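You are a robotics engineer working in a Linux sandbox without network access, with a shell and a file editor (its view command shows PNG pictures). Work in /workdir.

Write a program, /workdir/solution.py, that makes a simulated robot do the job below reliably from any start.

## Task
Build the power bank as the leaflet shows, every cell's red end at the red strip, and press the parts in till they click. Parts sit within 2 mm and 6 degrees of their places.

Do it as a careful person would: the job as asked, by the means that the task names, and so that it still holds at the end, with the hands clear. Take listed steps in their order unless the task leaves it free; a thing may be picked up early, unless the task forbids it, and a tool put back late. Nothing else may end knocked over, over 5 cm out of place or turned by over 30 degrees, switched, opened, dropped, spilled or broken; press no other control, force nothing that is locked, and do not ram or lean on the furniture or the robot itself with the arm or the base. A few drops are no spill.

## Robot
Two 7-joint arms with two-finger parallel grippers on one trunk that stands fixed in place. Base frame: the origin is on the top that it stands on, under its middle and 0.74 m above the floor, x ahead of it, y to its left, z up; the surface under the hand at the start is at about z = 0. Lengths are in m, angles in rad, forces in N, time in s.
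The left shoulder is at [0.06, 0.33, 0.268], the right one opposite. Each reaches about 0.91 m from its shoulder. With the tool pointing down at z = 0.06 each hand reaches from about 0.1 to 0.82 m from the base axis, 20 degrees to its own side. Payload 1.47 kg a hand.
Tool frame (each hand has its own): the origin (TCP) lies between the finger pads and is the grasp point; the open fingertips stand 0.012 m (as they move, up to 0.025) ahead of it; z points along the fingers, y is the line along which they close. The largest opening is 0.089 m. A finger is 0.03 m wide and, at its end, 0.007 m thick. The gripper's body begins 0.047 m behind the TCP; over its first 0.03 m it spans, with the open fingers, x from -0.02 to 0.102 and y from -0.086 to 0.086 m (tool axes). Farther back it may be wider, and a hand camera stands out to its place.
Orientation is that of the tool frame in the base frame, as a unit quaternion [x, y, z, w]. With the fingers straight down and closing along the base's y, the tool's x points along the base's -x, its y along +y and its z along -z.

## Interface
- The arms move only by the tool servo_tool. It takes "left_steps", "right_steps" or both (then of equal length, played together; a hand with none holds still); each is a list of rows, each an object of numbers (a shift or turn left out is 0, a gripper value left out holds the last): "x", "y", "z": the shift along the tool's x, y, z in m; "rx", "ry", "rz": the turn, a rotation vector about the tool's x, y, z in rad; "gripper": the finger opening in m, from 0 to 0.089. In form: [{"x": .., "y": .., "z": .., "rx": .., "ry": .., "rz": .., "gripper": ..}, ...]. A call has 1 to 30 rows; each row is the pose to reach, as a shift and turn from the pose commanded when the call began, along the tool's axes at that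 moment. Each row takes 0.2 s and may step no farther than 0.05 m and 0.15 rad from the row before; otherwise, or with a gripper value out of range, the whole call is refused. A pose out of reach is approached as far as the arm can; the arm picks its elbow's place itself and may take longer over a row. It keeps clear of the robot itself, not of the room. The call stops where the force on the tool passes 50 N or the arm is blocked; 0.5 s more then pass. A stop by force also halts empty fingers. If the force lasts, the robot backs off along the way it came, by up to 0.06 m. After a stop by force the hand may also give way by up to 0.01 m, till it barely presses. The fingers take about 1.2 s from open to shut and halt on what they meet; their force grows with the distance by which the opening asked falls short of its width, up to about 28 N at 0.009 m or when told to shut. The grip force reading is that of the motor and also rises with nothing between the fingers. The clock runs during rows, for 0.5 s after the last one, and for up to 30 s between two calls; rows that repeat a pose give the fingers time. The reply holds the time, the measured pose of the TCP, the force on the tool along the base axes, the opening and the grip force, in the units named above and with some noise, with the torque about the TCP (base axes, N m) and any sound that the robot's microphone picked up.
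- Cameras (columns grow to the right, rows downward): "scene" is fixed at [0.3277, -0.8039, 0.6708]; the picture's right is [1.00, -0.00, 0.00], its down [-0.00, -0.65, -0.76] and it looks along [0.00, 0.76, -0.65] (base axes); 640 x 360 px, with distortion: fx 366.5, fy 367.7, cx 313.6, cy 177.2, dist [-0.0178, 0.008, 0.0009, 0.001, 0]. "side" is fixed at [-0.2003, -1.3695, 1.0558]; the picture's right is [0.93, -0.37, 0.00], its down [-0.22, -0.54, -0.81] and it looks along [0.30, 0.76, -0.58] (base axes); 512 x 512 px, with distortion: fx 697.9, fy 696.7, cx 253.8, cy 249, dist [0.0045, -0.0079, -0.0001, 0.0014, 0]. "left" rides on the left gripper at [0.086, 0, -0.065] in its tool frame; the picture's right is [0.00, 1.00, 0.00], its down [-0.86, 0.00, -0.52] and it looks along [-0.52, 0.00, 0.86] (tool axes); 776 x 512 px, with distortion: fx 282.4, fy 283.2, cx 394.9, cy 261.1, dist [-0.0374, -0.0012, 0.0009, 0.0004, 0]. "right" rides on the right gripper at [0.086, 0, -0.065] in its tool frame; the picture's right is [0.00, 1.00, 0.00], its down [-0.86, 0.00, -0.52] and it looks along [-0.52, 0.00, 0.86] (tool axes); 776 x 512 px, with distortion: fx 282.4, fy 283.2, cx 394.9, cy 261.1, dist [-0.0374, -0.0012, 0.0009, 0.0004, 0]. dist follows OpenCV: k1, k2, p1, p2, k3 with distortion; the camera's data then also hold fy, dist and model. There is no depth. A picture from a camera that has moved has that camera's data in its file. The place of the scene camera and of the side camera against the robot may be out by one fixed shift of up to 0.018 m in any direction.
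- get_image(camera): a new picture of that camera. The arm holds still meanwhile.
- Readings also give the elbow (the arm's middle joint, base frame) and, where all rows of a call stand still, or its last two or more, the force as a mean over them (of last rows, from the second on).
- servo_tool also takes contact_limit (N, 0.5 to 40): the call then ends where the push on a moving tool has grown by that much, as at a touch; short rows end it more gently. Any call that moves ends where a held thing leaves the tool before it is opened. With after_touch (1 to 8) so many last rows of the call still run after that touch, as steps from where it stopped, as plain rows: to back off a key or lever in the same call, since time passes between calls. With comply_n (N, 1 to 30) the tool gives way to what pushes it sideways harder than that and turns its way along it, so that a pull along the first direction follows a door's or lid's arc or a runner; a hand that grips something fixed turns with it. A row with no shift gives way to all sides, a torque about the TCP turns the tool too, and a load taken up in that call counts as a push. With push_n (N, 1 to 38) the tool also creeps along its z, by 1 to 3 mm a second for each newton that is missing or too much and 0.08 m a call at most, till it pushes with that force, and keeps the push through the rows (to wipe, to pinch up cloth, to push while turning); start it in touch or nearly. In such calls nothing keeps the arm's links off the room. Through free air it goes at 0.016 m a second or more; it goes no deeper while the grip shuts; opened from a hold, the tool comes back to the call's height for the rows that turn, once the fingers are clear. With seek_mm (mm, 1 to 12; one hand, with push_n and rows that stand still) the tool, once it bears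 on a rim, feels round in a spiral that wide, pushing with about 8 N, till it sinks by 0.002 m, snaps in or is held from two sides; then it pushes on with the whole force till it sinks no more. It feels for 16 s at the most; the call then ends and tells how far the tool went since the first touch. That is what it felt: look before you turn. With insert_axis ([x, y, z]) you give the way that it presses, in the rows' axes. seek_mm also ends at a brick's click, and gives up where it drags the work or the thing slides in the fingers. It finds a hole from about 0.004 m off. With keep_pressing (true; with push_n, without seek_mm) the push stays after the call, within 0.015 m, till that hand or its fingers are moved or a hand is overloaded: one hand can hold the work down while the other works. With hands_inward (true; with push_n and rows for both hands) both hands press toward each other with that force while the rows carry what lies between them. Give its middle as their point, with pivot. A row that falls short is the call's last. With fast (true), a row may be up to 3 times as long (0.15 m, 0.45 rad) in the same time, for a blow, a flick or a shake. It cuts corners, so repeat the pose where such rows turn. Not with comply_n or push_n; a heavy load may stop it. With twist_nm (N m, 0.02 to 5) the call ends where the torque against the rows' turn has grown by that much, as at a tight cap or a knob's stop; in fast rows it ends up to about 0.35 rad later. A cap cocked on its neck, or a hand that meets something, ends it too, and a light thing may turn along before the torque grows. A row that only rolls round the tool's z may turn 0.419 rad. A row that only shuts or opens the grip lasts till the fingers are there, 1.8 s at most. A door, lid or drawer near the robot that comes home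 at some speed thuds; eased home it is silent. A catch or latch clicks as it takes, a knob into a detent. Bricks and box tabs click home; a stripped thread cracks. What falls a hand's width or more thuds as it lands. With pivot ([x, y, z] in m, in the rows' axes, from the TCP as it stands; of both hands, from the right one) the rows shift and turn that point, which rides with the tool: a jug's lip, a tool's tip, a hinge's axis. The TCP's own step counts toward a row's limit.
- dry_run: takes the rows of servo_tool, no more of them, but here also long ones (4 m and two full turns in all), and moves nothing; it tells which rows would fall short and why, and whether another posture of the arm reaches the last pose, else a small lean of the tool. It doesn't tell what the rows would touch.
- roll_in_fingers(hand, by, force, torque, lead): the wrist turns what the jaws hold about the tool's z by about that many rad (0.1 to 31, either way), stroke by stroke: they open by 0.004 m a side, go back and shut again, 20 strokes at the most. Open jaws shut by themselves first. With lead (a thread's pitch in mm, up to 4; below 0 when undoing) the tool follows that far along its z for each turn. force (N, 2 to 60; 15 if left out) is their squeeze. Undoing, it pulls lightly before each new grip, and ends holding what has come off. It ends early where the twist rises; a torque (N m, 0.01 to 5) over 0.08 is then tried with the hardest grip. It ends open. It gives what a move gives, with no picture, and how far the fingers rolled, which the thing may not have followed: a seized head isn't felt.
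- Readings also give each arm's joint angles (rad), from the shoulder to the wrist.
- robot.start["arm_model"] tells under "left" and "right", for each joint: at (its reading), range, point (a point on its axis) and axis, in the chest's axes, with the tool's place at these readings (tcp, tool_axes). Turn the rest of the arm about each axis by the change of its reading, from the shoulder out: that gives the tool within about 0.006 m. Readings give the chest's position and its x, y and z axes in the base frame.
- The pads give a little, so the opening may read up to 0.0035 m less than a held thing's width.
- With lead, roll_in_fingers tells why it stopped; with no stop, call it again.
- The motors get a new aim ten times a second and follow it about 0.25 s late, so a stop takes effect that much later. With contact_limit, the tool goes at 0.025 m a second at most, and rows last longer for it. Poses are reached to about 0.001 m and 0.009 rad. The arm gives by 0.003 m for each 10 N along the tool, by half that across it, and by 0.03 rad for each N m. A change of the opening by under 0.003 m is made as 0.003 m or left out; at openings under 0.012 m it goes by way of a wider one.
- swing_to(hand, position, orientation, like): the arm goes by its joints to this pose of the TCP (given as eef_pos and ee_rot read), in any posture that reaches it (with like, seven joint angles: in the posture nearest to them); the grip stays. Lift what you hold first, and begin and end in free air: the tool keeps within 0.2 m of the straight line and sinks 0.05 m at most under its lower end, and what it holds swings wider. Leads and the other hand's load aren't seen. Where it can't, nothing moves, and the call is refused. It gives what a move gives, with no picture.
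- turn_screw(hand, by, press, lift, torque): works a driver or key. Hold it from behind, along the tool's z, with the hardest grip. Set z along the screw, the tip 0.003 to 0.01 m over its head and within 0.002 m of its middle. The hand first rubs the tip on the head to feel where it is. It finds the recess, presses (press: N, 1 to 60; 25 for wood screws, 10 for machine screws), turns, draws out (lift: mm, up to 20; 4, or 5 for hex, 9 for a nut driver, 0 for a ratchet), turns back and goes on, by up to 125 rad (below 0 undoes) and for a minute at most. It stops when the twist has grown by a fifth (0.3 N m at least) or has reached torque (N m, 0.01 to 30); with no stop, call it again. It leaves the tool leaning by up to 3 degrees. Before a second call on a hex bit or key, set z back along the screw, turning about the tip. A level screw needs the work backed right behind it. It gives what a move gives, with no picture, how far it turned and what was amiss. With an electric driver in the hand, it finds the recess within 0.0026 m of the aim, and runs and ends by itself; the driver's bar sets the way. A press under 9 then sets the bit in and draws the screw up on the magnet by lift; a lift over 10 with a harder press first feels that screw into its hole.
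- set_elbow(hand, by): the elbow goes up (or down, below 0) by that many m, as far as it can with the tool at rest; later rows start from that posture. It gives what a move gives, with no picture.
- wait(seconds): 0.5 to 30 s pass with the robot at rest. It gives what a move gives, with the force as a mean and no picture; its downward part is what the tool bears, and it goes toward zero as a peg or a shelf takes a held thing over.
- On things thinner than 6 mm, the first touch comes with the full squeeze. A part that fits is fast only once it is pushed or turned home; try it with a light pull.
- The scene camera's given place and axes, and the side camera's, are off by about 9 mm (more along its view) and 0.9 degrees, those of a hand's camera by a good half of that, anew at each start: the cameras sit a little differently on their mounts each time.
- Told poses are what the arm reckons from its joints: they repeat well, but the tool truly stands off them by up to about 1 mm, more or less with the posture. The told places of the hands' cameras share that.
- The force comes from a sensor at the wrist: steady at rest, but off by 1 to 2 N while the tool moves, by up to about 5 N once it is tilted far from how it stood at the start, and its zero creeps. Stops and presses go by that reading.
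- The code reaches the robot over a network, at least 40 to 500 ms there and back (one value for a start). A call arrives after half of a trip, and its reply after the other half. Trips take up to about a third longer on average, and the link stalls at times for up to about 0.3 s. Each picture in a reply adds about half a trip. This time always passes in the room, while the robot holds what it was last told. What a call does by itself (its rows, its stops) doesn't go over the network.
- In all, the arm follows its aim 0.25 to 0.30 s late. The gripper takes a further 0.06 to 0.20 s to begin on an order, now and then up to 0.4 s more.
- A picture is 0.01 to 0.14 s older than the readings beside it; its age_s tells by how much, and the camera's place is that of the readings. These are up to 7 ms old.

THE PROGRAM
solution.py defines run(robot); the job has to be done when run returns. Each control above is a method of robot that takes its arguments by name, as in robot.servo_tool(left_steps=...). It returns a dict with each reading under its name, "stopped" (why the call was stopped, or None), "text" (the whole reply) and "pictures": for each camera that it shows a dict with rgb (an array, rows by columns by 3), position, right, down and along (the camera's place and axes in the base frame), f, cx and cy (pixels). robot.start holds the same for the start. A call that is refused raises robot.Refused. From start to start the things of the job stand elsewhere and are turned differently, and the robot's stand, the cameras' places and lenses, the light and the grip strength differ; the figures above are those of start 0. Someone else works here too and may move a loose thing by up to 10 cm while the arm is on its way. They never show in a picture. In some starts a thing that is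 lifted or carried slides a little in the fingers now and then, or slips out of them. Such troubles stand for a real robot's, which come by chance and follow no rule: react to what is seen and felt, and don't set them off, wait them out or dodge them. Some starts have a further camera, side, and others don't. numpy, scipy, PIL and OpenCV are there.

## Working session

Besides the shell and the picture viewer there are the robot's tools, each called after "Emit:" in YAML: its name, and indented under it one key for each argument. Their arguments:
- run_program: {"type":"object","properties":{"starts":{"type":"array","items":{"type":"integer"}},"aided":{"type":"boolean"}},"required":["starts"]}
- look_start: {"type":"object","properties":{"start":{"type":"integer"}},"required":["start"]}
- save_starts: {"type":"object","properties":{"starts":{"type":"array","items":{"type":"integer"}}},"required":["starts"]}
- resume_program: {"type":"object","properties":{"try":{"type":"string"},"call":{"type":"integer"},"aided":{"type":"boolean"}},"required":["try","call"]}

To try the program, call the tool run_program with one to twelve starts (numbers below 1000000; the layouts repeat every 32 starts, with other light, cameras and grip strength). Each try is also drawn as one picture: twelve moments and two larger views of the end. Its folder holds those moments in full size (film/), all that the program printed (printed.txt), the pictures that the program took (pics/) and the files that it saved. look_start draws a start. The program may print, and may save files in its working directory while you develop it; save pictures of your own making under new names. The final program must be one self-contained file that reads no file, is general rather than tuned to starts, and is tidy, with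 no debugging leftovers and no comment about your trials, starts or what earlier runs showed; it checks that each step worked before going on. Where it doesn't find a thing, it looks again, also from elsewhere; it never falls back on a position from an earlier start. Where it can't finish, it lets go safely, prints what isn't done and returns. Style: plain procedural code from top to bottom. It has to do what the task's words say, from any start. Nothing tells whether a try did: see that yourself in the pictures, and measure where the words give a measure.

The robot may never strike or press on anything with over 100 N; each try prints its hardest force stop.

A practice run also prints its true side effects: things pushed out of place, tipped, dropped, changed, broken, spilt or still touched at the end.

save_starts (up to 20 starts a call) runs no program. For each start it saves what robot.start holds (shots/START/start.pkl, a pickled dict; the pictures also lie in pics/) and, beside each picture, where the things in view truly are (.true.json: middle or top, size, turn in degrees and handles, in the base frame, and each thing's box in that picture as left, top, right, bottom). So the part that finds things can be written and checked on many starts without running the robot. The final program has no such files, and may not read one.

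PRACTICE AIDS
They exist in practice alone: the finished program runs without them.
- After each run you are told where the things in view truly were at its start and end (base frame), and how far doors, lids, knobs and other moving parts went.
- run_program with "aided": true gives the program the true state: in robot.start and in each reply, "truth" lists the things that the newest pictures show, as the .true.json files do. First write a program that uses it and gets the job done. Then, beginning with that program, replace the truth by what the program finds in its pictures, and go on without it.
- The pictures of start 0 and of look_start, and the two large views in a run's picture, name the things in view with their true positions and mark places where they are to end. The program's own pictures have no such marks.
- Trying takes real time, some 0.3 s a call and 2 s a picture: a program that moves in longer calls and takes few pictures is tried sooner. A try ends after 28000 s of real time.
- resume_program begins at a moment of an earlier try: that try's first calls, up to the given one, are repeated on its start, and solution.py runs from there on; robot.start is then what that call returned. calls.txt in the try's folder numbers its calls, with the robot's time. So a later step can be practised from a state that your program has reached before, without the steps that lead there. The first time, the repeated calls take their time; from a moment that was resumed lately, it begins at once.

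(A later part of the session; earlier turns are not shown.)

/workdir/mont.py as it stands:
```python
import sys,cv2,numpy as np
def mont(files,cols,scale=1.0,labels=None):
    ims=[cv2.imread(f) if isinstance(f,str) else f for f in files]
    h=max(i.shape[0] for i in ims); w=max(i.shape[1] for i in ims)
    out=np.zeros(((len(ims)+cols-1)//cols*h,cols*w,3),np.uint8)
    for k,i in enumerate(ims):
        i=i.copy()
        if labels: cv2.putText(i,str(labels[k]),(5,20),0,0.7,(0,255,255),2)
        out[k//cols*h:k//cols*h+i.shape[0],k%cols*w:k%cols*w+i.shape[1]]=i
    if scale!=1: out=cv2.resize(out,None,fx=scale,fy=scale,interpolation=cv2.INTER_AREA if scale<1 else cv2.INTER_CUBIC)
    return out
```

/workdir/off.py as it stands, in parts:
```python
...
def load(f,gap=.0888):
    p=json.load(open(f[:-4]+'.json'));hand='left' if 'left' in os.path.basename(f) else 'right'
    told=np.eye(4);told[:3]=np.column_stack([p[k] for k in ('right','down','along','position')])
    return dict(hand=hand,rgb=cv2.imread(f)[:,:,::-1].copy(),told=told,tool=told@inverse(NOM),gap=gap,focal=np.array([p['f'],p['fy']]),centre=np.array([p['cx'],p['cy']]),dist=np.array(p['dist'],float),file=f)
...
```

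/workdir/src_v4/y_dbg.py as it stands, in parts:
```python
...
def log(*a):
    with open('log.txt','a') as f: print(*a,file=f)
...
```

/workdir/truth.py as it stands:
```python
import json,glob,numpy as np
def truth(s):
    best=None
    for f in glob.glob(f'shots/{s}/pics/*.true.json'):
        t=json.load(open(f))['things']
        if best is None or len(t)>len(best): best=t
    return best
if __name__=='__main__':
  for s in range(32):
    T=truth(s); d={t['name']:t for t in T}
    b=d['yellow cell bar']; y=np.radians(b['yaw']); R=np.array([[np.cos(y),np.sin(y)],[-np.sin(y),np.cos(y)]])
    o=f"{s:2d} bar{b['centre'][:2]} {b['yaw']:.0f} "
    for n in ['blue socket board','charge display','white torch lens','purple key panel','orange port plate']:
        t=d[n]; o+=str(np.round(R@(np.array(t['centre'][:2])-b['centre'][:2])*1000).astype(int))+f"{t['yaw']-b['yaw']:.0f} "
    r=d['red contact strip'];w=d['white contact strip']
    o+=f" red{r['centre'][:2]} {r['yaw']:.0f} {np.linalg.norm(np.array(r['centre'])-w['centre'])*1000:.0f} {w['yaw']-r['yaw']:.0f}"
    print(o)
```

```bash
cd /workdir; cat t14.py; cat ed.py; cat t13.py; cat sumr.sh; cat pol.py; ls; ls runs 2>/dev/null | tail -30; nproc
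```

```text
from off import *
seen=set()
for d in sorted(glob.glob('runs/04[04]_*')+glob.glob('runs/03[789]_*'))[::-1]:
    L=int(d.split('start')[1])%32
    if L in seen or not os.path.exists(d+'/views.pkl'): continue
    seen.add(L);V=pickle.load(open(d+'/views.pkl','rb'));F=pics(d);n=next(i for i,v in enumerate(V) if v['loose'])
    for v,f in zip(V[:8],F): v['rgb']=cv2.imread(f)[:,:,::-1].copy()
    world['mount']={h:[v for v in V[:n+1] if v['hand']==h][-1]['mount'] for h in HANDS}
    world['table colour']={h:table_colour([v for v in V[:8] if v['hand']==h]) for h in HANDS}
    o=[]
    for name,P in V[n]['loose']:
        if name!='cell': continue
        sh=[]
        for side in(-1,1):
            pts=grid(P@pose((side*.016,0,-.01)),(.004,.024),.002);b,w=paint_maps(V[:8],pts,['blue','white']).mean((1,2));sh.append(b/(b+w+.02))
        if abs(sh[0]-sh[1])>.45: o.append('%s %.0f: %.2f %.2f'%(P[:2,3]*1000,np.degrees(yaw_of(P)),*sorted(sh)))
    print(L,*o,sep=' | ')
def sub(f,a,b,n=None):
    s=open('/workdir/src/'+f).read();assert a in s,(f,a)
    open('/workdir/src/'+f,'w').write(s.replace(a,b))
def between(f,a,b,new):
    s=open('/workdir/src/'+f).read();i=s.index(a);j=s.index(b,i) if b else len(s)
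    open('/workdir/src/'+f,'w').write(s[:i]+new+s[j:])
from off import *
# t13.py name runs-glob "python edits" [max per run] : locate again on logged look-rounds
name=sys.argv[1];exec(sys.argv[3]);most=int(sys.argv[4]) if len(sys.argv)>4 else 3
for d in sorted(sum((glob.glob('runs/'+g.replace('_','_start')) for g in sys.argv[2].split(',')),[])):
    if not os.path.exists(d+'/notes.txt'): continue
    E=[];near=None
    for l in open(d+'/notes.txt'):
        nums=lambda s:np.array([float(x) for x in re.findall(r'-?\d+\.?\d*',s)])
        if 'LOST' in l: near=nums(l[l.index('['):])
        if l.startswith('  located '+name):
            c=nums(l[l.index('['):l.index(']')]);t=nums(l[l.index('array('):])[:3] if 'true' in l else None
            E.append((int(l.split()[-1]),near if near is not None else c,c,t,float(re.search(r's(\d\.\d+)',l).group(1))));near=None
    if not E: continue
    V=loadrun(d)
    for n,near,c,t,s0 in E[:most] if most>0 else E[-most:-most+4]:
        state(V,n);P,s=locate(name,V[n:n+4],flat(*near*MM,0),.16);m=apply(P,np.array(THINGS[name]['body'][0][2])*MM)*1000
        print(d[5:],n,'was %.2f'%s0,c,'now %.2f'%s,m,'yaw %.0f tilt %.0f'%(np.degrees(yaw_of(P)),np.degrees(np.arccos(P[2,2]))),'' if t is None else 'ERR %.1f'%np.linalg.norm(m-t),flush=True)
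#!/bin/bash
for d in runs/$1_start*; do echo "== $d printed: $(cat $d/printed.txt | tr '\n' ' ' | cut -c1-100) | snaps $(grep -o snap $d/log.txt | wc -l) pops $(grep -c 'pop' $d/log.txt) thuds $(grep -c thud $d/log.txt) left $(grep -c 'left the tool' $d/log.txt) LOST $(grep -c LOST $d/notes.txt) MISSED $(grep -c MISSED $d/notes.txt) placed $(grep -c placed $d/notes.txt) drag $(grep -c drag $d/notes.txt) handover $(grep -c handover $d/notes.txt) reach $(grep -c 'out of reach' $d/notes.txt) noreach $(grep -c 'no reach' $d/notes.txt)"; awk '/^plan/{n=$2" "$3} /LOST|MISSED|^!!|reversed|None/{print "     ",n,":",$0}' $d/notes.txt | sed 's/  */ /g' | cut -c1-${2:-130}; done
from off import *
# pol.py run... : the case seen before the bar and before the cover goes in, rectified
ims=[];lab=[]
for d in sorted(sum((glob.glob('runs/%s*'%a.replace('_','_start')) for a in sys.argv[1:]),[])):
    V=pickle.load(open(d+'/views.pkl','rb'));F=pics(d)
    c=[i for i,v in enumerate(V) if v['tag'] in('cover','bar','after bar') and i<len(F) and sum(n=='cell' for n,_ in v['built'])==8 and not(v['tag']=='cover' and v['gap']<.03)]
    if not c: continue
    world['mount']={h:[v for v in V if v['hand']==h][-1]['mount'] for h in HANDS}
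    best=None
    for i in c:
        v=V[i];v['rgb']=np.zeros((512,776,3));case=v['case'][v['hand']];pts=grid(raised(case,.033),(.118,.048),.00045)
        s=sample(unhidden(v),project(v,pts)).mean()-np.linalg.norm(v['tool'][:2,3]-case[:2,3])
        if best is None or s>best[0]: best=(s,i,pts)
    _,i,pts=best;im=sample(cv2.imread(F[i]),project(V[i],pts))[::-1]
    ims.append(np.ascontiguousarray(np.clip((im/np.percentile(im,97))**.8*255,0,255).astype(np.uint8)));lab.append(d[5:])
cv2.imwrite('v/m1.png',mont(ims,3,1,lab))
__pycache__
ba.py
ba2.py
ba3.py
ba7.pkl
body.py
cellpath.py
col.py
dr.sh
drops.pkl
e1.py
e2.py
e7.pkl
ed.py
faces.py
faces2.py
geo.py
geo2.py
geo3.py
kin.py
kin0.py
kin2.py
lay.py
lib0.py
lib1.py
located.pkl
mk.sh
mkd.sh
mkdrops.py
mkres.py
mont.py
mos.py
off.py
pics
pol.py
rect.py
rel.pkl
rel.py
res.sh
runs
sd.py
shots
show.py
slot.py
solution.py
src
src_v1
src_v2
src_v3
src_v4
st.py
start0
sumr.sh
sw.py
t1.py
t10.py
t11.py
t12.py
t13.py
t14.py
t2.py
t3.py
t4.py
t5.py
t6.py
t7.py
t8.py
t9.py
tf.py
tl.py
tla.sh
tp.py
tq.py
truth.py
undef.py
v
vis.py
039_start80
039_start83
039_start84
039_start85
039_start86
039_start87
039_start88
040_start100
040_start103
040_start110
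040_start112
040_start113
040_start114
040_start115
040_start116
040_start117
040_start118
040_start119
040_start96
041_start116
042_start119
043_start114
044_start120
044_start121
044_start122
044_start123
044_start124
044_start125
044_start126
044_start127
2
```

```bash
cd /workdir; export OMP_NUM_THREADS=1; cat off.py; python3 t14.py; ls shots | tr '\n' ' '; python3 - <<'E'
import json,glob
for s in range(32):
    fs=glob.glob('shots/%d/pics/*.true.json'%s)
    C={}
    for f in fs:
        T=json.load(open(f))
        T=T if isinstance(T,list) else T.get('things',T)
        for t in T:
            if t['name'].startswith('green'): C[tuple(round(x*1000) for x in t['centre'][:2])]=t['centre'][2]*1000
    print(s,len(C),[(k,round(v,1)) for k,v in C.items() if abs(v-11.2)>.25 ] if C else '', round(sorted(C.values())[len(C)//2],1) if C else '')
E
```

```text
import glob,json,re,os,sys,time,pickle
for f in ('a_head','k_things','b_arm','c_see','d_case','e_fit','e_loc','f_look','g_plan','h_work'):
    if os.path.exists(f'/workdir/src/{f}.py'): exec(open(f'/workdir/src/{f}.py').read())
from mont import mont
from truth import truth
np.set_printoptions(precision=1,suppress=True,linewidth=220)
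NOM=np.eye(4);_a=np.radians(31.0)
def load(f,gap=.0888):
    p=json.load(open(f[:-4]+'.json'));hand='left' if 'left' in os.path.basename(f) else 'right'
    told=np.eye(4);told[:3]=np.column_stack([p[k] for k in ('right','down','along','position')])
    return dict(hand=hand,rgb=cv2.imread(f)[:,:,::-1].copy(),told=told,tool=told@inverse(NOM),gap=gap,focal=np.array([p['f'],p['fy']]),centre=np.array([p['cx'],p['cy']]),dist=np.array(p['dist'],float),file=f)
_s=pickle.load(open('/workdir/shots/7/start.pkl','rb'));_p=_s['pictures']['right']
_t=np.eye(4);_t[:3]=np.column_stack([_p[k] for k in ('right','down','along','position')])
NOM=inverse(pose(_s['right_eef_pos'],Rotation.from_quat(_s['right_ee_rot']).as_rotvec()))@_t
def pics(d): return [f for f in sorted(glob.glob(d+'/pics/*t.png'),key=lambda f:int(os.path.basename(f).split('_')[0])) if int(os.path.basename(f).split('_')[0])]
def bgr(v): return np.ascontiguousarray(v['rgb'][...,::-1])
NAMES={'red c':'red strip','white c':'white strip','blue':'board','charge':'display','orange':'plate','white t':'lens','purple':'key','green':'cell','yellow':'bar'}
def tposes(T):
    out=[]
    for t in T or []:
        n=[v for k,v in NAMES.items() if t['name'].startswith(k)]
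        if n: out.append((n[0],flat(*t['centre'][:2],t['centre'][2] if n[0]=='cell' else THINGS[n[0]]['heights'][0]*MM,np.radians(t['yaw']))))
    return out
def loadrun(d):
    V=pickle.load(open(d+'/views.pkl','rb'));F=pics(d)
    for v,f in zip(V,F): v['rgb']=cv2.imread(f)[:,:,::-1].copy();v['file']=f
    V=V[:len(F)]
    world['mount']={h:np.zeros(6) for h in HANDS}
    world['table colour']={h:table_colour([v for v in V[:8] if v['hand']==h]) for h in HANDS}
    for v in V: world['mount'][v['hand']]=v['mount']
    if d in DATA:
        if not os.path.exists(d+'/cal.pkl'):
            jig=find('jig',V[:8],(.28,0),(.2,.5))[0];C={}
            for h in HANDS:
                W=[v for v in V[8:18] if v['hand']==h]
                c=max((fit_case(W[0],fit_case(W[0],flat(*jig[:2,3],0,yaw_of(jig)+t),.014)[0],.003) for t in (0,np.pi)),key=lambda f:len(f[1]))[0]
                C[h]=calibrate(h,[(v,*fit_case(v,c,.003)[1:]) for v in W],c)
            pickle.dump((world['mount'],C),open(d+'/cal.pkl','wb'))
        world['mount'],world['case']=pickle.load(open(d+'/cal.pkl','rb'))
    return V
DATA=['runs/018_start26']+sorted(glob.glob('runs/019_*'))
def crop(v,P,half=50,k=3,gain=150):
    u=project(v,P[:3,3]).round().astype(int);i=np.clip(colours_of(v)*gain,0,255).astype(np.uint8)[...,::-1]
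    i=cv2.copyMakeBorder(i,700,700,700,700,0)[700+u[1]-half:700+u[1]+half,700+u[0]-half:700+u[0]+half]
    return cv2.resize(i,None,fx=k,fy=k,interpolation=cv2.INTER_CUBIC),lambda p:(p-u+half+.5)*k-.5
LAST={}
def note_fit(name,seen,targets,P): LAST.update(seen=seen,targets=targets,P=P)
def drawfit(i,half=60,k=3,centre=None):
    v,_,_,pts,ac=LAST['seen'][i];t,sharp=LAST['targets'][i];P=LAST['P']
    im,f=crop(v,P if centre is None else centre,half,k);im=np.ascontiguousarray(im);px=project(v,apply(P,pts));e=t-(px*ac).sum(1)
    for p,a,ee,s in zip(px,ac,e,sharp):
        cv2.circle(im,tuple((f(p)*16).astype(int)),20,(0,255,0) if s and abs(ee)<1.3 else (0,0,255),-1,cv2.LINE_AA,4)
    return im
SC=[]
def note_score(n,s,P): SC.append(s)
def drop(e):
    world['table colour']=e['tc'];world['mount']=e['mount'];v=e['views'][0];world['case']=v['case'];world['jig']=('jig',raised(v['case'][v['hand']],.013));world['loose']=list(v['loose']);world['built']=[];world['front']=world['jig'][1][0,3]+.08
    return [dict(v,rgb=cv2.imread(v['file'])[:,:,::-1].copy()) for v in e['views']]
def note(*a): print(*a)
def note_located(*a): pass
def note_close(*a): pass
def state(V,n):
    v=V[n];world.update(case=dict(v['case']),loose=list(v['loose']),built=list(v['built']),located=None,unmeasured=False,refused=[],missed=[],holders={},**{'put aside':[],'mean case':dict(v['case']),'last place':{},'ruled out':[],'empty':[]},holds=world.get('holds',{}))
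    world['jig']=('jig',raised(v['case']['left'],.013));world['front']=world['jig'][1][0,3]+.08;world['survey']=V[:8]
    world['aim']={h:v['tool'] for h in HANDS};world['posture']={h:0 for h in HANDS};world['parked']={h:False for h in HANDS}
31
30
29
28
27 | [222.   -3.5] 0: 0.00 0.98 | [300.  206.5] 135: 0.43 0.98
26 | [220.  220.7] -4: 0.00 0.96
25
24
0 | [274.  142.9] -102: 0.00 0.96
23
22
21
20
19
18 | [400.   14.7] -98: 0.00 0.94
17
16
14 | [298.  -48.2] 106: 0.00 0.88
7
4 | [238.  458.2] 102: 0.00 0.77
15
13 | [230.  404.8] -4: 0.00 0.97
12
11
10
9
8
6
5
3
2 | [234.  275.6] -176: 0.00 0.73
1
0 1 10 11 12 13 14 15 16 17 18 19 2 20 21 22 23 24 25 26 27 28 29 3 30 31 4 5 6 7 8 9 0 8 [((161, 461), 9.0), ((171, 411), 9.0), ((336, 346), 13.0), ((364, 321), 13.0), ((285, 263), 14.0), ((285, 229), 14.0), ((285, 195), 14.0), ((275, 142), 13.0)] 13.0
1 8 [((149, 671), 9.0), ((273, 730), 13.0), ((312, 649), 15.0), ((82, 495), 9.0), ((285, 563), 14.0), ((254, 530), 14.0), ((164, 511), 9.0), ((219, 394), 9.0)] 13.0
2 8 [((344, 398), 16.0), ((200, 393), 9.0), ((320, 334), 14.0), ((316, 300), 14.0), ((311, 267), 14.0), ((232, 276), 9.0), ((302, 199), 14.0), ((169, 210), 9.0)] 14.0
3 8 [((208, 441), 9.0), ((330, 381), 14.0), ((330, 347), 14.0), ((222, 307), 9.0), ((133, 222), 9.0), ((333, 245), 14.0), ((355, 191), 16.0), ((116, 13), 9.0)] 14.0
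4 8 [((237, 458), 9.0), ((287, 390), 14.0), ((344, 308), 13.0), ((117, 191), 9.0), ((281, 258), 16.0), ((186, 172), 9.0), ((146, 2), 9.0)] 11.0
5 8 [((289, 570), 14.0), ((268, 533), 14.0), ((87, 557), 9.0), ((1, 429), 9.0), ((296, 486), 13.0), ((349, 433), 13.0), ((283, 364), 14.0), ((154, 151), 9.0)] 13.0
6 8 [((128, 461), 9.0), ((220, 571), 9.0), ((324, 481), 13.0), ((285, 382), 14.0), ((142, 413), 9.0), ((289, 314), 14.0), ((292, 246), 14.0)] 13.0
7 8 [((212, 328), 9.0), ((334, 295), 16.0), ((397, 253), 13.0), ((318, 253), 14.0), ((292, 173), 15.0), ((203, 197), 9.0), ((228, 65), 9.0)] 13.0
8 8 [((283, 170), 13.0), ((375, 262), 9.0), ((268, 119), 14.0), ((270, 85), 14.0), ((272, 51), 14.0), ((274, 17), 14.0), ((276, -17), 14.0), ((278, -51), 14.0)] 14.0
9 8 [((114, 185), 14.0), ((152, 123), 14.0), ((153, 89), 14.0), ((154, 55), 14.0), ((181, 3), 14.0), ((101, -56), 13.0), ((211, -104), 9.0)] 14.0
10 8 [((280, 763), 9.0), ((280, 802), 9.0), ((285, 631), 14.0), ((178, 665), 9.0), ((50, 475), 9.0), ((285, 529), 14.0), ((285, 495), 14.0), ((285, 461), 14.0)] 14.0
11 8 [((247, 151), 14.0), ((169, 111), 12.0), ((257, 50), 14.0), ((305, -1), 14.0), ((128, -37), 9.0), ((65, -206), 9.0)] 12.0
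12 8 [((405, 477), 9.0), ((167, 424), 9.0), ((303, 330), 14.0), ((300, 296), 14.0), ((373, 219), 13.0), ((249, 258), 13.0)] 13.0
13 8 [((349, 584), 9.0), ((156, 540), 9.0), ((353, 473), 13.0), ((240, 483), 14.0), ((229, 404), 13.0), ((360, 345), 13.0), ((285, 353), 16.0), ((62, 213), 9.0)] 13.0
14 8 [((360, 200), 13.0), ((149, 174), 9.0), ((308, 151), 14.0), ((305, 117), 14.0), ((119, 43), 9.0), ((301, 49), 14.0), ((56, -134), 9.0)] 13.0
15 8 [((188, 520), 9.0), ((277, 432), 13.0), ((348, 419), 13.0), ((303, 346), 14.0), ((270, 224), 13.0), ((166, 215), 9.0), ((392, 206), 13.0)] 13.0
16 8 [((331, 425), 9.0), ((317, 302), 14.0), ((78, 162), 9.0), ((312, 254), 16.0), ((330, 200), 14.0), ((176, 109), 9.0), ((244, -10), 9.0), ((185, -3), 9.0)] 9.0
17 8 [((400, 309), 9.0), ((353, 165), 13.0), ((285, 97), 14.0), ((285, 63), 14.0), ((275, -3), 15.0), ((149, 65), 9.0), ((285, -39), 14.0)] 14.0
18 8 [((344, 371), 9.0), ((321, 258), 14.0), ((131, 184), 9.0), ((314, 190), 14.0), ((370, 171), 13.0), ((307, 123), 14.0), ((308, 40), 15.0), ((399, 15), 9.0)] 14.0
19 8 [((174, 413), 9.0), ((292, 375), 14.0), ((292, 341), 14.0), ((336, 298), 13.0), ((165, 347), 9.0), ((98, 135), 9.0), ((347, 184), 13.0), ((199, 98), 9.0)] 13.0
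20 8 [((293, 200), 14.0), ((296, 166), 14.0), ((142, 51), 9.0), ((190, 62), 9.0), ((305, 64), 14.0), ((66, -112), 9.0), ((165, -200), 9.0), ((90, -176), 9.0)] 9.0
21 8 [((99, 171), 9.0), ((180, 264), 9.0), ((285, 131), 14.0), ((356, 128), 13.0), ((285, 63), 14.0), ((285, 29), 14.0), ((147, 16), 9.0), ((285, -39), 14.0)] 14.0
22 8 [((319, 263), 12.0), ((177, 147), 9.0), ((289, 165), 14.0), ((132, 73), 9.0), ((291, 97), 14.0), ((291, 63), 14.0), ((176, -111), 9.0), ((300, -73), 9.0)] 12.0
23 8 [((273, 232), 9.0), ((264, 123), 14.0), ((119, 113), 9.0), ((110, 51), 9.0), ((312, 25), 13.0), ((264, -13), 14.0), ((256, -67), 15.0), ((46, -186), 9.0)] 13.0
24 8 [((350, 729), 14.0), ((330, 680), 14.0), ((348, 592), 13.0), ((199, 593), 9.0), ((330, 560), 14.0), ((117, 443), 9.0), ((202, 328), 9.0)] 13.0
25 8 [((205, 193), 14.0), ((88, 171), 9.0), ((206, 125), 14.0), ((206, 57), 14.0), ((217, -107), 9.0), ((259, -12), 13.0)] 13.0
26 8 [((362, 499), 9.0), ((278, 397), 16.0), ((281, 328), 14.0), ((286, 277), 13.0), ((221, 218), 13.0), ((281, 192), 14.0), ((281, 158), 14.0)] 14.0
27 8 [((299, 207), 16.0), ((94, 167), 9.0), ((285, 131), 14.0), ((95, 44), 9.0), ((199, 52), 12.0), ((221, -4), 13.0), ((146, -200), 9.0), ((329, -22), 13.0)] 13.0
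28 8 [((397, 171), 13.0), ((295, 219), 15.0), ((173, 129), 9.0), ((313, 121), 14.0), ((308, 87), 14.0), ((93, -145), 9.0), ((320, 2), 14.0)] 14.0
29 8 [((225, 319), 9.0), ((112, 179), 9.0), ((98, 96), 9.0), ((312, 88), 14.0), ((313, 54), 14.0), ((314, 20), 14.0), ((186, -61), 9.0), ((288, -40), 15.0)] 14.0
30 8 [((185, 304), 9.0), ((284, 366), 13.0), ((310, 267), 14.0), ((315, 234), 14.0), ((161, 252), 9.0), ((153, -20), 9.0), ((391, 90), 13.0)] 13.0
31 8 [((379, 531), 9.0), ((317, 374), 14.0), ((321, 310), 16.0), ((175, 317), 9.0), ((136, 165), 9.0), ((338, 240), 14.0), ((344, 206), 14.0), ((423, 229), 13.0)] 14.0
```

```bash
cd /workdir; python3 - <<'E'
import glob,re,collections
D=collections.defaultdict(list)
for f in glob.glob('runs/03[5-9]_*/notes.txt')+glob.glob('runs/04*/notes.txt'):
    for l in open(f):
        if l.startswith('plan') and ' w' in l:
            m=re.match(r'plan (.*?) call.* w(\d+)',l);key=(m.group(1),int(m.group(2)))
        m=re.search(r'held.*op (\d+\.\d)',l)
        if m: D[key].append(float(m.group(1)))
for k,v in sorted(D.items()): v.sort();print(k,len(v),v[:3],v[len(v)//2],v[-3:])
E
grep -n "658\|549" runs/044_*/notes.txt | head -5; grep -m1 '^case' runs/044_*/notes.txt
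```

```text
runs/044_start120/notes.txt:61:plan board call 273 t549 left cost 20.2 w39 room 20.2 gap 51 p0  [201.   80.4  22.6] r287 tw-0.8 lean 0.00 0.00
runs/044_start120/notes.txt:472:plan bar call 1549 t2928 left cost 11.7 w18 room 1.6 gap 30 p0 FETCH z-1.0 [305.1 297.9  36.7] r262 tw1.9 lean -0.02 -0.01
runs/044_start122/notes.txt:116:plan key call 549 t991 right cost 32.1 w4 room 18.2 gap 16 p-1 FETCH z-0.9 [ 182.  -346.3   23. ] r123 tw1.3 lean -0.39 0.11
runs/044_start126/notes.txt:210:  in above -0.1 [ 0.3 -0.5 11.9  0. ] [ 0.4 -0.1 -0.3] call 658
runs/044_start120/notes.txt:case right [20, 13, 18, 13, 20, 20, 18] [320.5 280.  -89.9]
runs/044_start121/notes.txt:case right [19, 19, 18, 17, 15, 18, 18] [ 319.9 -219.5  -89.9]
runs/044_start122/notes.txt:case right [20, 18, 18, 16, 12, 19, 18] [320.7 -20.2 -90.1]
runs/044_start123/notes.txt:case right [19, 18, 17, 17, 17, 19, 18] [ 320.5 -219.1  -89.8]
runs/044_start124/notes.txt:case right [19, 19, 17, 18, 16, 19, 18] [ 318.7 -219.9  -90.2]
runs/044_start125/notes.txt:case right [19, 20, 18, 18, 16, 18, 18] [ 319.4 -220.8  -90. ]
runs/044_start126/notes.txt:case right [19, 19, 18, 18, 11, 17, 18] [ 320.2 -120.2  -90. ]
runs/044_start127/notes.txt:case right [19, 19, 18, 16, 13, 18, 18] [319.8 -20.1 -90. ]Traceback (most recent call last):
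  File "<stdin>", line 6, in <module>
AttributeError: 'NoneType' object has no attribute 'group'
```

```bash
cd /workdir; python3 - <<'E'
import glob,re,collections
D=collections.defaultdict(list)
for f in glob.glob('runs/03[5-9]_*/notes.txt')+glob.glob('runs/04*/notes.txt'):
    for l in open(f):
        m=re.match(r'plan (.*?) call.* w(\d+)',l)
        if m: key=(m.group(1),int(m.group(2)))
        m=re.search(r'held.*op (\d+\.\d)',l)
        if m: D[key].append(float(m.group(1)))
for k,v in sorted(D.items()): v.sort();print(k,len(v),v[:3],v[len(v)//2],v[-3:])
E
grep -h "measured\|MISSED" runs/03[5-9]_*/notes.txt runs/04*/notes.txt | awk '{print $1,$2,$3,$4}' | sort | uniq -c | sort -k4 -n | tr '\n' ';' | sed 's/  */ /g'; grep -n "cell" runs/044_*/notes.txt | grep -i "DROPPED\|None\|False"
```

```text
('bar', 18) 63 [17.9, 17.9, 17.9] 18.0 [18.1, 18.1, 18.1]
('board', 39) 72 [39.0, 39.0, 39.0] 39.1 [39.3, 39.4, 39.7]
('cell', 65) 282 [64.6, 64.6, 64.6] 64.8 [65.6, 65.7, 66.0]
('cover', 16) 36 [15.9, 15.9, 15.9] 16.0 [16.1, 16.1, 16.3]
('display', 28) 56 [27.9, 27.9, 27.9] 28.1 [28.2, 28.2, 28.2]
('key', 4) 47 [3.8, 3.8, 3.8] 4.0 [4.2, 4.2, 4.2]
('lens', 4) 43 [3.8, 3.8, 3.8] 4.0 [4.2, 4.2, 4.2]
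('plate', 3) 95 [2.7, 2.7, 2.7] 2.8 [2.9, 3.0, 3.0]
('red strip', 4) 143 [3.8, 3.8, 3.8] 4.0 [4.1, 4.2, 4.2]
('white strip', 4) 61 [3.8, 3.8, 3.8] 4.0 [4.2, 4.2, 4.2]
 1 !! 1057 right stopped; 1 !! 1076 left stopped; 1 !! 1175 left stopped; 1 !! 1265 right stopped; 1 !! 128 right stopped; 1 !! 129 left stopped; 1 !! 1359 left stopped; 1 !! 1401 left left; 1 !! 1532 left stops; 1 !! 162 right stops; 1 !! 173 left stopped; 1 !! 187 right heard:; 1 !! 188 right stopped; 1 !! 210 left stopped; 1 !! 211 right stopped; 1 !! 237 right stops; 1 !! 245 right stopped; 1 !! 251 right stopped; 1 !! 269 right stopped; 1 !! 275 right stopped; 1 !! 276 right stopped; 1 !! 297 left stopped; 1 !! 343 right stopped; 1 !! 377 right stopped; 1 !! 427 left stopped; 1 !! 432 right stopped; 1 !! 448 right stopped; 1 !! 481 right the; 1 !! 495 left stopped; 1 !! 508 right stopped; 1 !! 531 right stops; 1 !! 543 right stopped; 1 !! 544 left stopped; 1 !! 608 right stopped; 1 !! 674 left stopped; 1 !! 709 right stopped; 1 !! 714 left stopped; 1 !! 755 right hardest; 1 !! 757 right hardest; 1 !! 774 left stopped; 1 !! 778 right stopped; 1 !! 888 right the; 1 !! 89 left stopped; 1 !! 900 right heard:; 1 !! 91 right stopped; 1 !! 911 right stopped; 1 measured 18.80 for 0.02; 1 measured 19.10 for 0.02; 1 measured 19.20 for 0.02; 1 measured 19.30 for 0.019; 1 measured 19.30 for 0.02; 1 measured 19.90 for 0.02; 1 measured 20.50 for 0.02; 3 measured 19.80 for 0.02; 3 measured 20.10 for 0.02; 9 measured 20.00 for 0.02; 113 MISSED op 0.0 ; 1 MISSED op 13.6 ; 1 MISSED op 15.6 ; 5 MISSED op 16.3 ; 1 MISSED op 20.8 ; 6 MISSED op 21.6 ; 1 MISSED op 22.1 ; 2 MISSED op 22.3 ; 3 MISSED op 22.7 ; 1 MISSED op 23.1 ; 1 MISSED op 23.4 ; 2 MISSED op 24.1 ; 2 MISSED op 26.0 ; 3 MISSED op 26.2 ; 1 MISSED op 26.9 ; 1 MISSED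 op 28.4 ; 5 MISSED op 28.8 ; 5 MISSED op 28.9 ; 2 MISSED op 29.2 ; 1 MISSED op 29.6 ; 1 MISSED op 29.7 ; 2 MISSED op 30.1 ; 2 MISSED op 30.4 ; 2 MISSED op 30.8 ; 2 MISSED op 31.8 ; 1 MISSED op 39.7 ; 3 MISSED op 40.0 ; 5 MISSED op 50.8 ; 1 MISSED op 62.1 ; 1 MISSED op 69.9 ; 1 MISSED op 76.8 ; 1 MISSED op 77.5 ;runs/044_start120/notes.txt:377:DROPPED cell u 0.9 [142.1 568.   88.4]
runs/044_start120/notes.txt:401:DROPPED cell u -0.2 [148.7 505.9  90.3]
runs/044_start122/notes.txt:265:DROPPED cell u 0.3 [399.4 388.   82.3]
runs/044_start126/notes.txt:189:DROPPED cell u 0.5 [284.4  56.3  82.4]
```

```bash
cd /workdir; python3 - <<'E'
import glob,re,collections
D=collections.defaultdict(list)
for f in glob.glob('runs/03[0-9]_*/log.txt')+glob.glob('runs/04*/log.txt'):
    key=None;st=0
    for l in open(f):
        m=re.match(r'plan (.*?) call.* w(\d+)',l)
        if m: key=(m.group(1),int(m.group(2)));st=0
        if l.startswith('  short'): st=1;ops=[]
        elif st and l.startswith(' mv'):
            op=float(re.search(r'op (-?\d+\.\d)',l).group(1));ops.append(op)
            if len(ops)==2: D[key].append(min(ops));st=0
for k,v in sorted(D.items()):
    v=sorted(x for x in v if abs(x-k[1])<3.1)
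    if v: print(k,len(v),v[:5],v[len(v)//2],v[-3:])
E
grep -n "^plan cell\|LOST\|located\|RESULT cell" runs/044_start122/notes.txt | sed -n '/26[0-9]:/,$p' | head -20 | cut -c1-160
```

```text
('bar', 18) 86 [17.7, 17.9, 17.9, 17.9, 17.9] 18.0 [18.1, 18.1, 18.1]
('board', 28) 4 [26.2, 27.9, 28.0, 28.1] 28.0 [27.9, 28.0, 28.1]
('board', 39) 67 [39.0, 39.0, 39.0, 39.0, 39.0] 39.1 [39.3, 39.4, 39.7]
('cell', 18) 30 [15.3, 17.5, 17.9, 17.9, 17.9] 18.0 [18.0, 18.1, 18.1]
('cell', 65) 315 [64.6, 64.6, 64.6, 64.6, 64.6] 64.8 [65.7, 66.0, 66.0]
('cover', 16) 40 [15.9, 15.9, 15.9, 15.9, 15.9] 16.0 [16.3, 16.3, 16.4]
('display', 8) 2 [8.0, 8.0] 8.0 [8.0, 8.0]
('display', 18) 5 [15.6, 16.1, 17.9, 17.9, 18.0] 17.9 [17.9, 17.9, 18.0]
('display', 28) 66 [27.9, 27.9, 27.9, 27.9, 27.9] 28.1 [28.2, 28.2, 28.2]
('key', 4) 48 [3.8, 3.8, 3.8, 3.8, 3.8] 4.0 [4.2, 4.2, 4.4]
('key', 20) 11 [19.8, 19.8, 20.0, 20.0, 20.0] 20.0 [20.0, 20.0, 20.1]
('lens', 4) 52 [3.8, 3.8, 3.8, 3.8, 3.8] 4.0 [4.2, 4.2, 4.3]
('lens', 19) 2 [18.7, 19.3] 19.3 [18.7, 19.3]
('lens', 20) 10 [18.8, 19.1, 19.2, 19.3, 19.8] 19.9 [20.1, 20.1, 20.5]
('plate', 3) 76 [0.0, 0.0, 2.7, 2.7, 2.7] 2.8 [3.2, 3.3, 3.3]
('plate', 19) 3 [18.9, 19.2, 19.2] 19.2 [18.9, 19.2, 19.2]
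('plate', 58) 9 [57.9, 57.9, 57.9, 57.9, 58.0] 58.0 [58.0, 58.0, 58.0]
('red strip', 4) 127 [3.8, 3.8, 3.8, 3.8, 3.8] 4.0 [4.4, 4.4, 4.5]
('red strip', 17) 10 [16.7, 16.7, 16.7, 16.7, 16.7] 16.8 [17.1, 17.1, 17.3]
('white strip', 4) 94 [3.8, 3.8, 3.8, 3.8, 3.8] 4.0 [4.2, 4.2, 4.2]
('white strip', 17) 7 [16.7, 16.7, 16.8, 16.8, 16.8] 16.8 [16.8, 17.3, 17.3]
260:RESULT cell True call 1311 t2654
261:plan cell call 1311 t2654 left cost 20.9 w65 room 71.3 gap 77 p0  [362.  500.7  12. ] r347 tw0.8 lean 0.00 0.00
263:plan cell call 1319 t2668 left cost 20.2 w65 room 72.3 gap 77 p0  [361.9 500.    8.9] r346 tw0.7 lean 0.00 0.00
266:  look round LOST [399.5 388.   65. ]
267:  located cell s0.60 [281.3 394.3  21.5] yaw 130 tilt 150 ('true', array([278., 397.,  16.]), -48.0, 11) view 309
268:  located cell s0.62 [278.4 397.1  17.5] yaw -49 tilt 16 ('true', array([278., 397.,  16.]), -48.0, 11) view 313
270:plan cell call 1357 t2740 left cost 21.0 w65 room 8.6 gap 77 p0  [282.  278.7  12. ] r230 tw1.9 lean 0.00 0.00
272:plan cell call 1363 t2753 left cost 20.2 w65 room 10.9 gap 77 p0  [285.1 277.9  12. ] r231 tw1.8 lean 0.00 0.00
280:RESULT cell True call 1386 t2789
281:plan cell call 1386 t2789 left cost 21.6 w65 room 8.1 gap 77 p-1  [276.  328.7  12. ] r216 tw1.6 lean 0.00 0.00
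283:plan cell call 1394 t2807 left cost 20.4 w65 room 12.6 gap 77 p-1  [280.2 328.6  12.9] r220 tw1.6 lean 0.00 0.00
291:RESULT cell True call 1417 t2844
292:plan cell call 1417 t2844 left cost 20.7 w65 room 49.9 gap 77 p-1  [220.  220.7  12. ] r194 tw-2.5 lean 0.00 0.00
294:plan cell call 1424 t2852 left cost 20.4 w65 room 50.9 gap 77 p-1  [220.4 218.9  13. ] r195 tw-2.6 lean 0.00 0.00
304:RESULT cell True call 1449 t2893
305:plan cell call 1449 t2893 left cost 25.8 w65 room 13.8 gap 77 p-1  [188.  346.7  12. ] r128 tw-1.9 lean -0.38 0.13
307:plan cell call 1456 t2903 left cost 24.8 w65 room 15.9 gap 77 p-1  [190.8 344.4  10.6] r131 tw-1.9 lean -0.38 0.13
309:plan cell call 1457 t2903 left cost 26.6 w18 room -3.0 gap 30 p-1 FETCH z-1.0 [277.4 397.6  15.8] r228 tw-2.7 lean 0.13 0.06
311:plan cell call 1460 t2910 left cost 25.4 w18 room -3.0 gap 30 p-1 FETCH z-1.0 [277.4 397.6  15.8] r228 tw-2.7 lean 0.13 0.06
313:  look round LOST [277.4 397.6  15.8]
```

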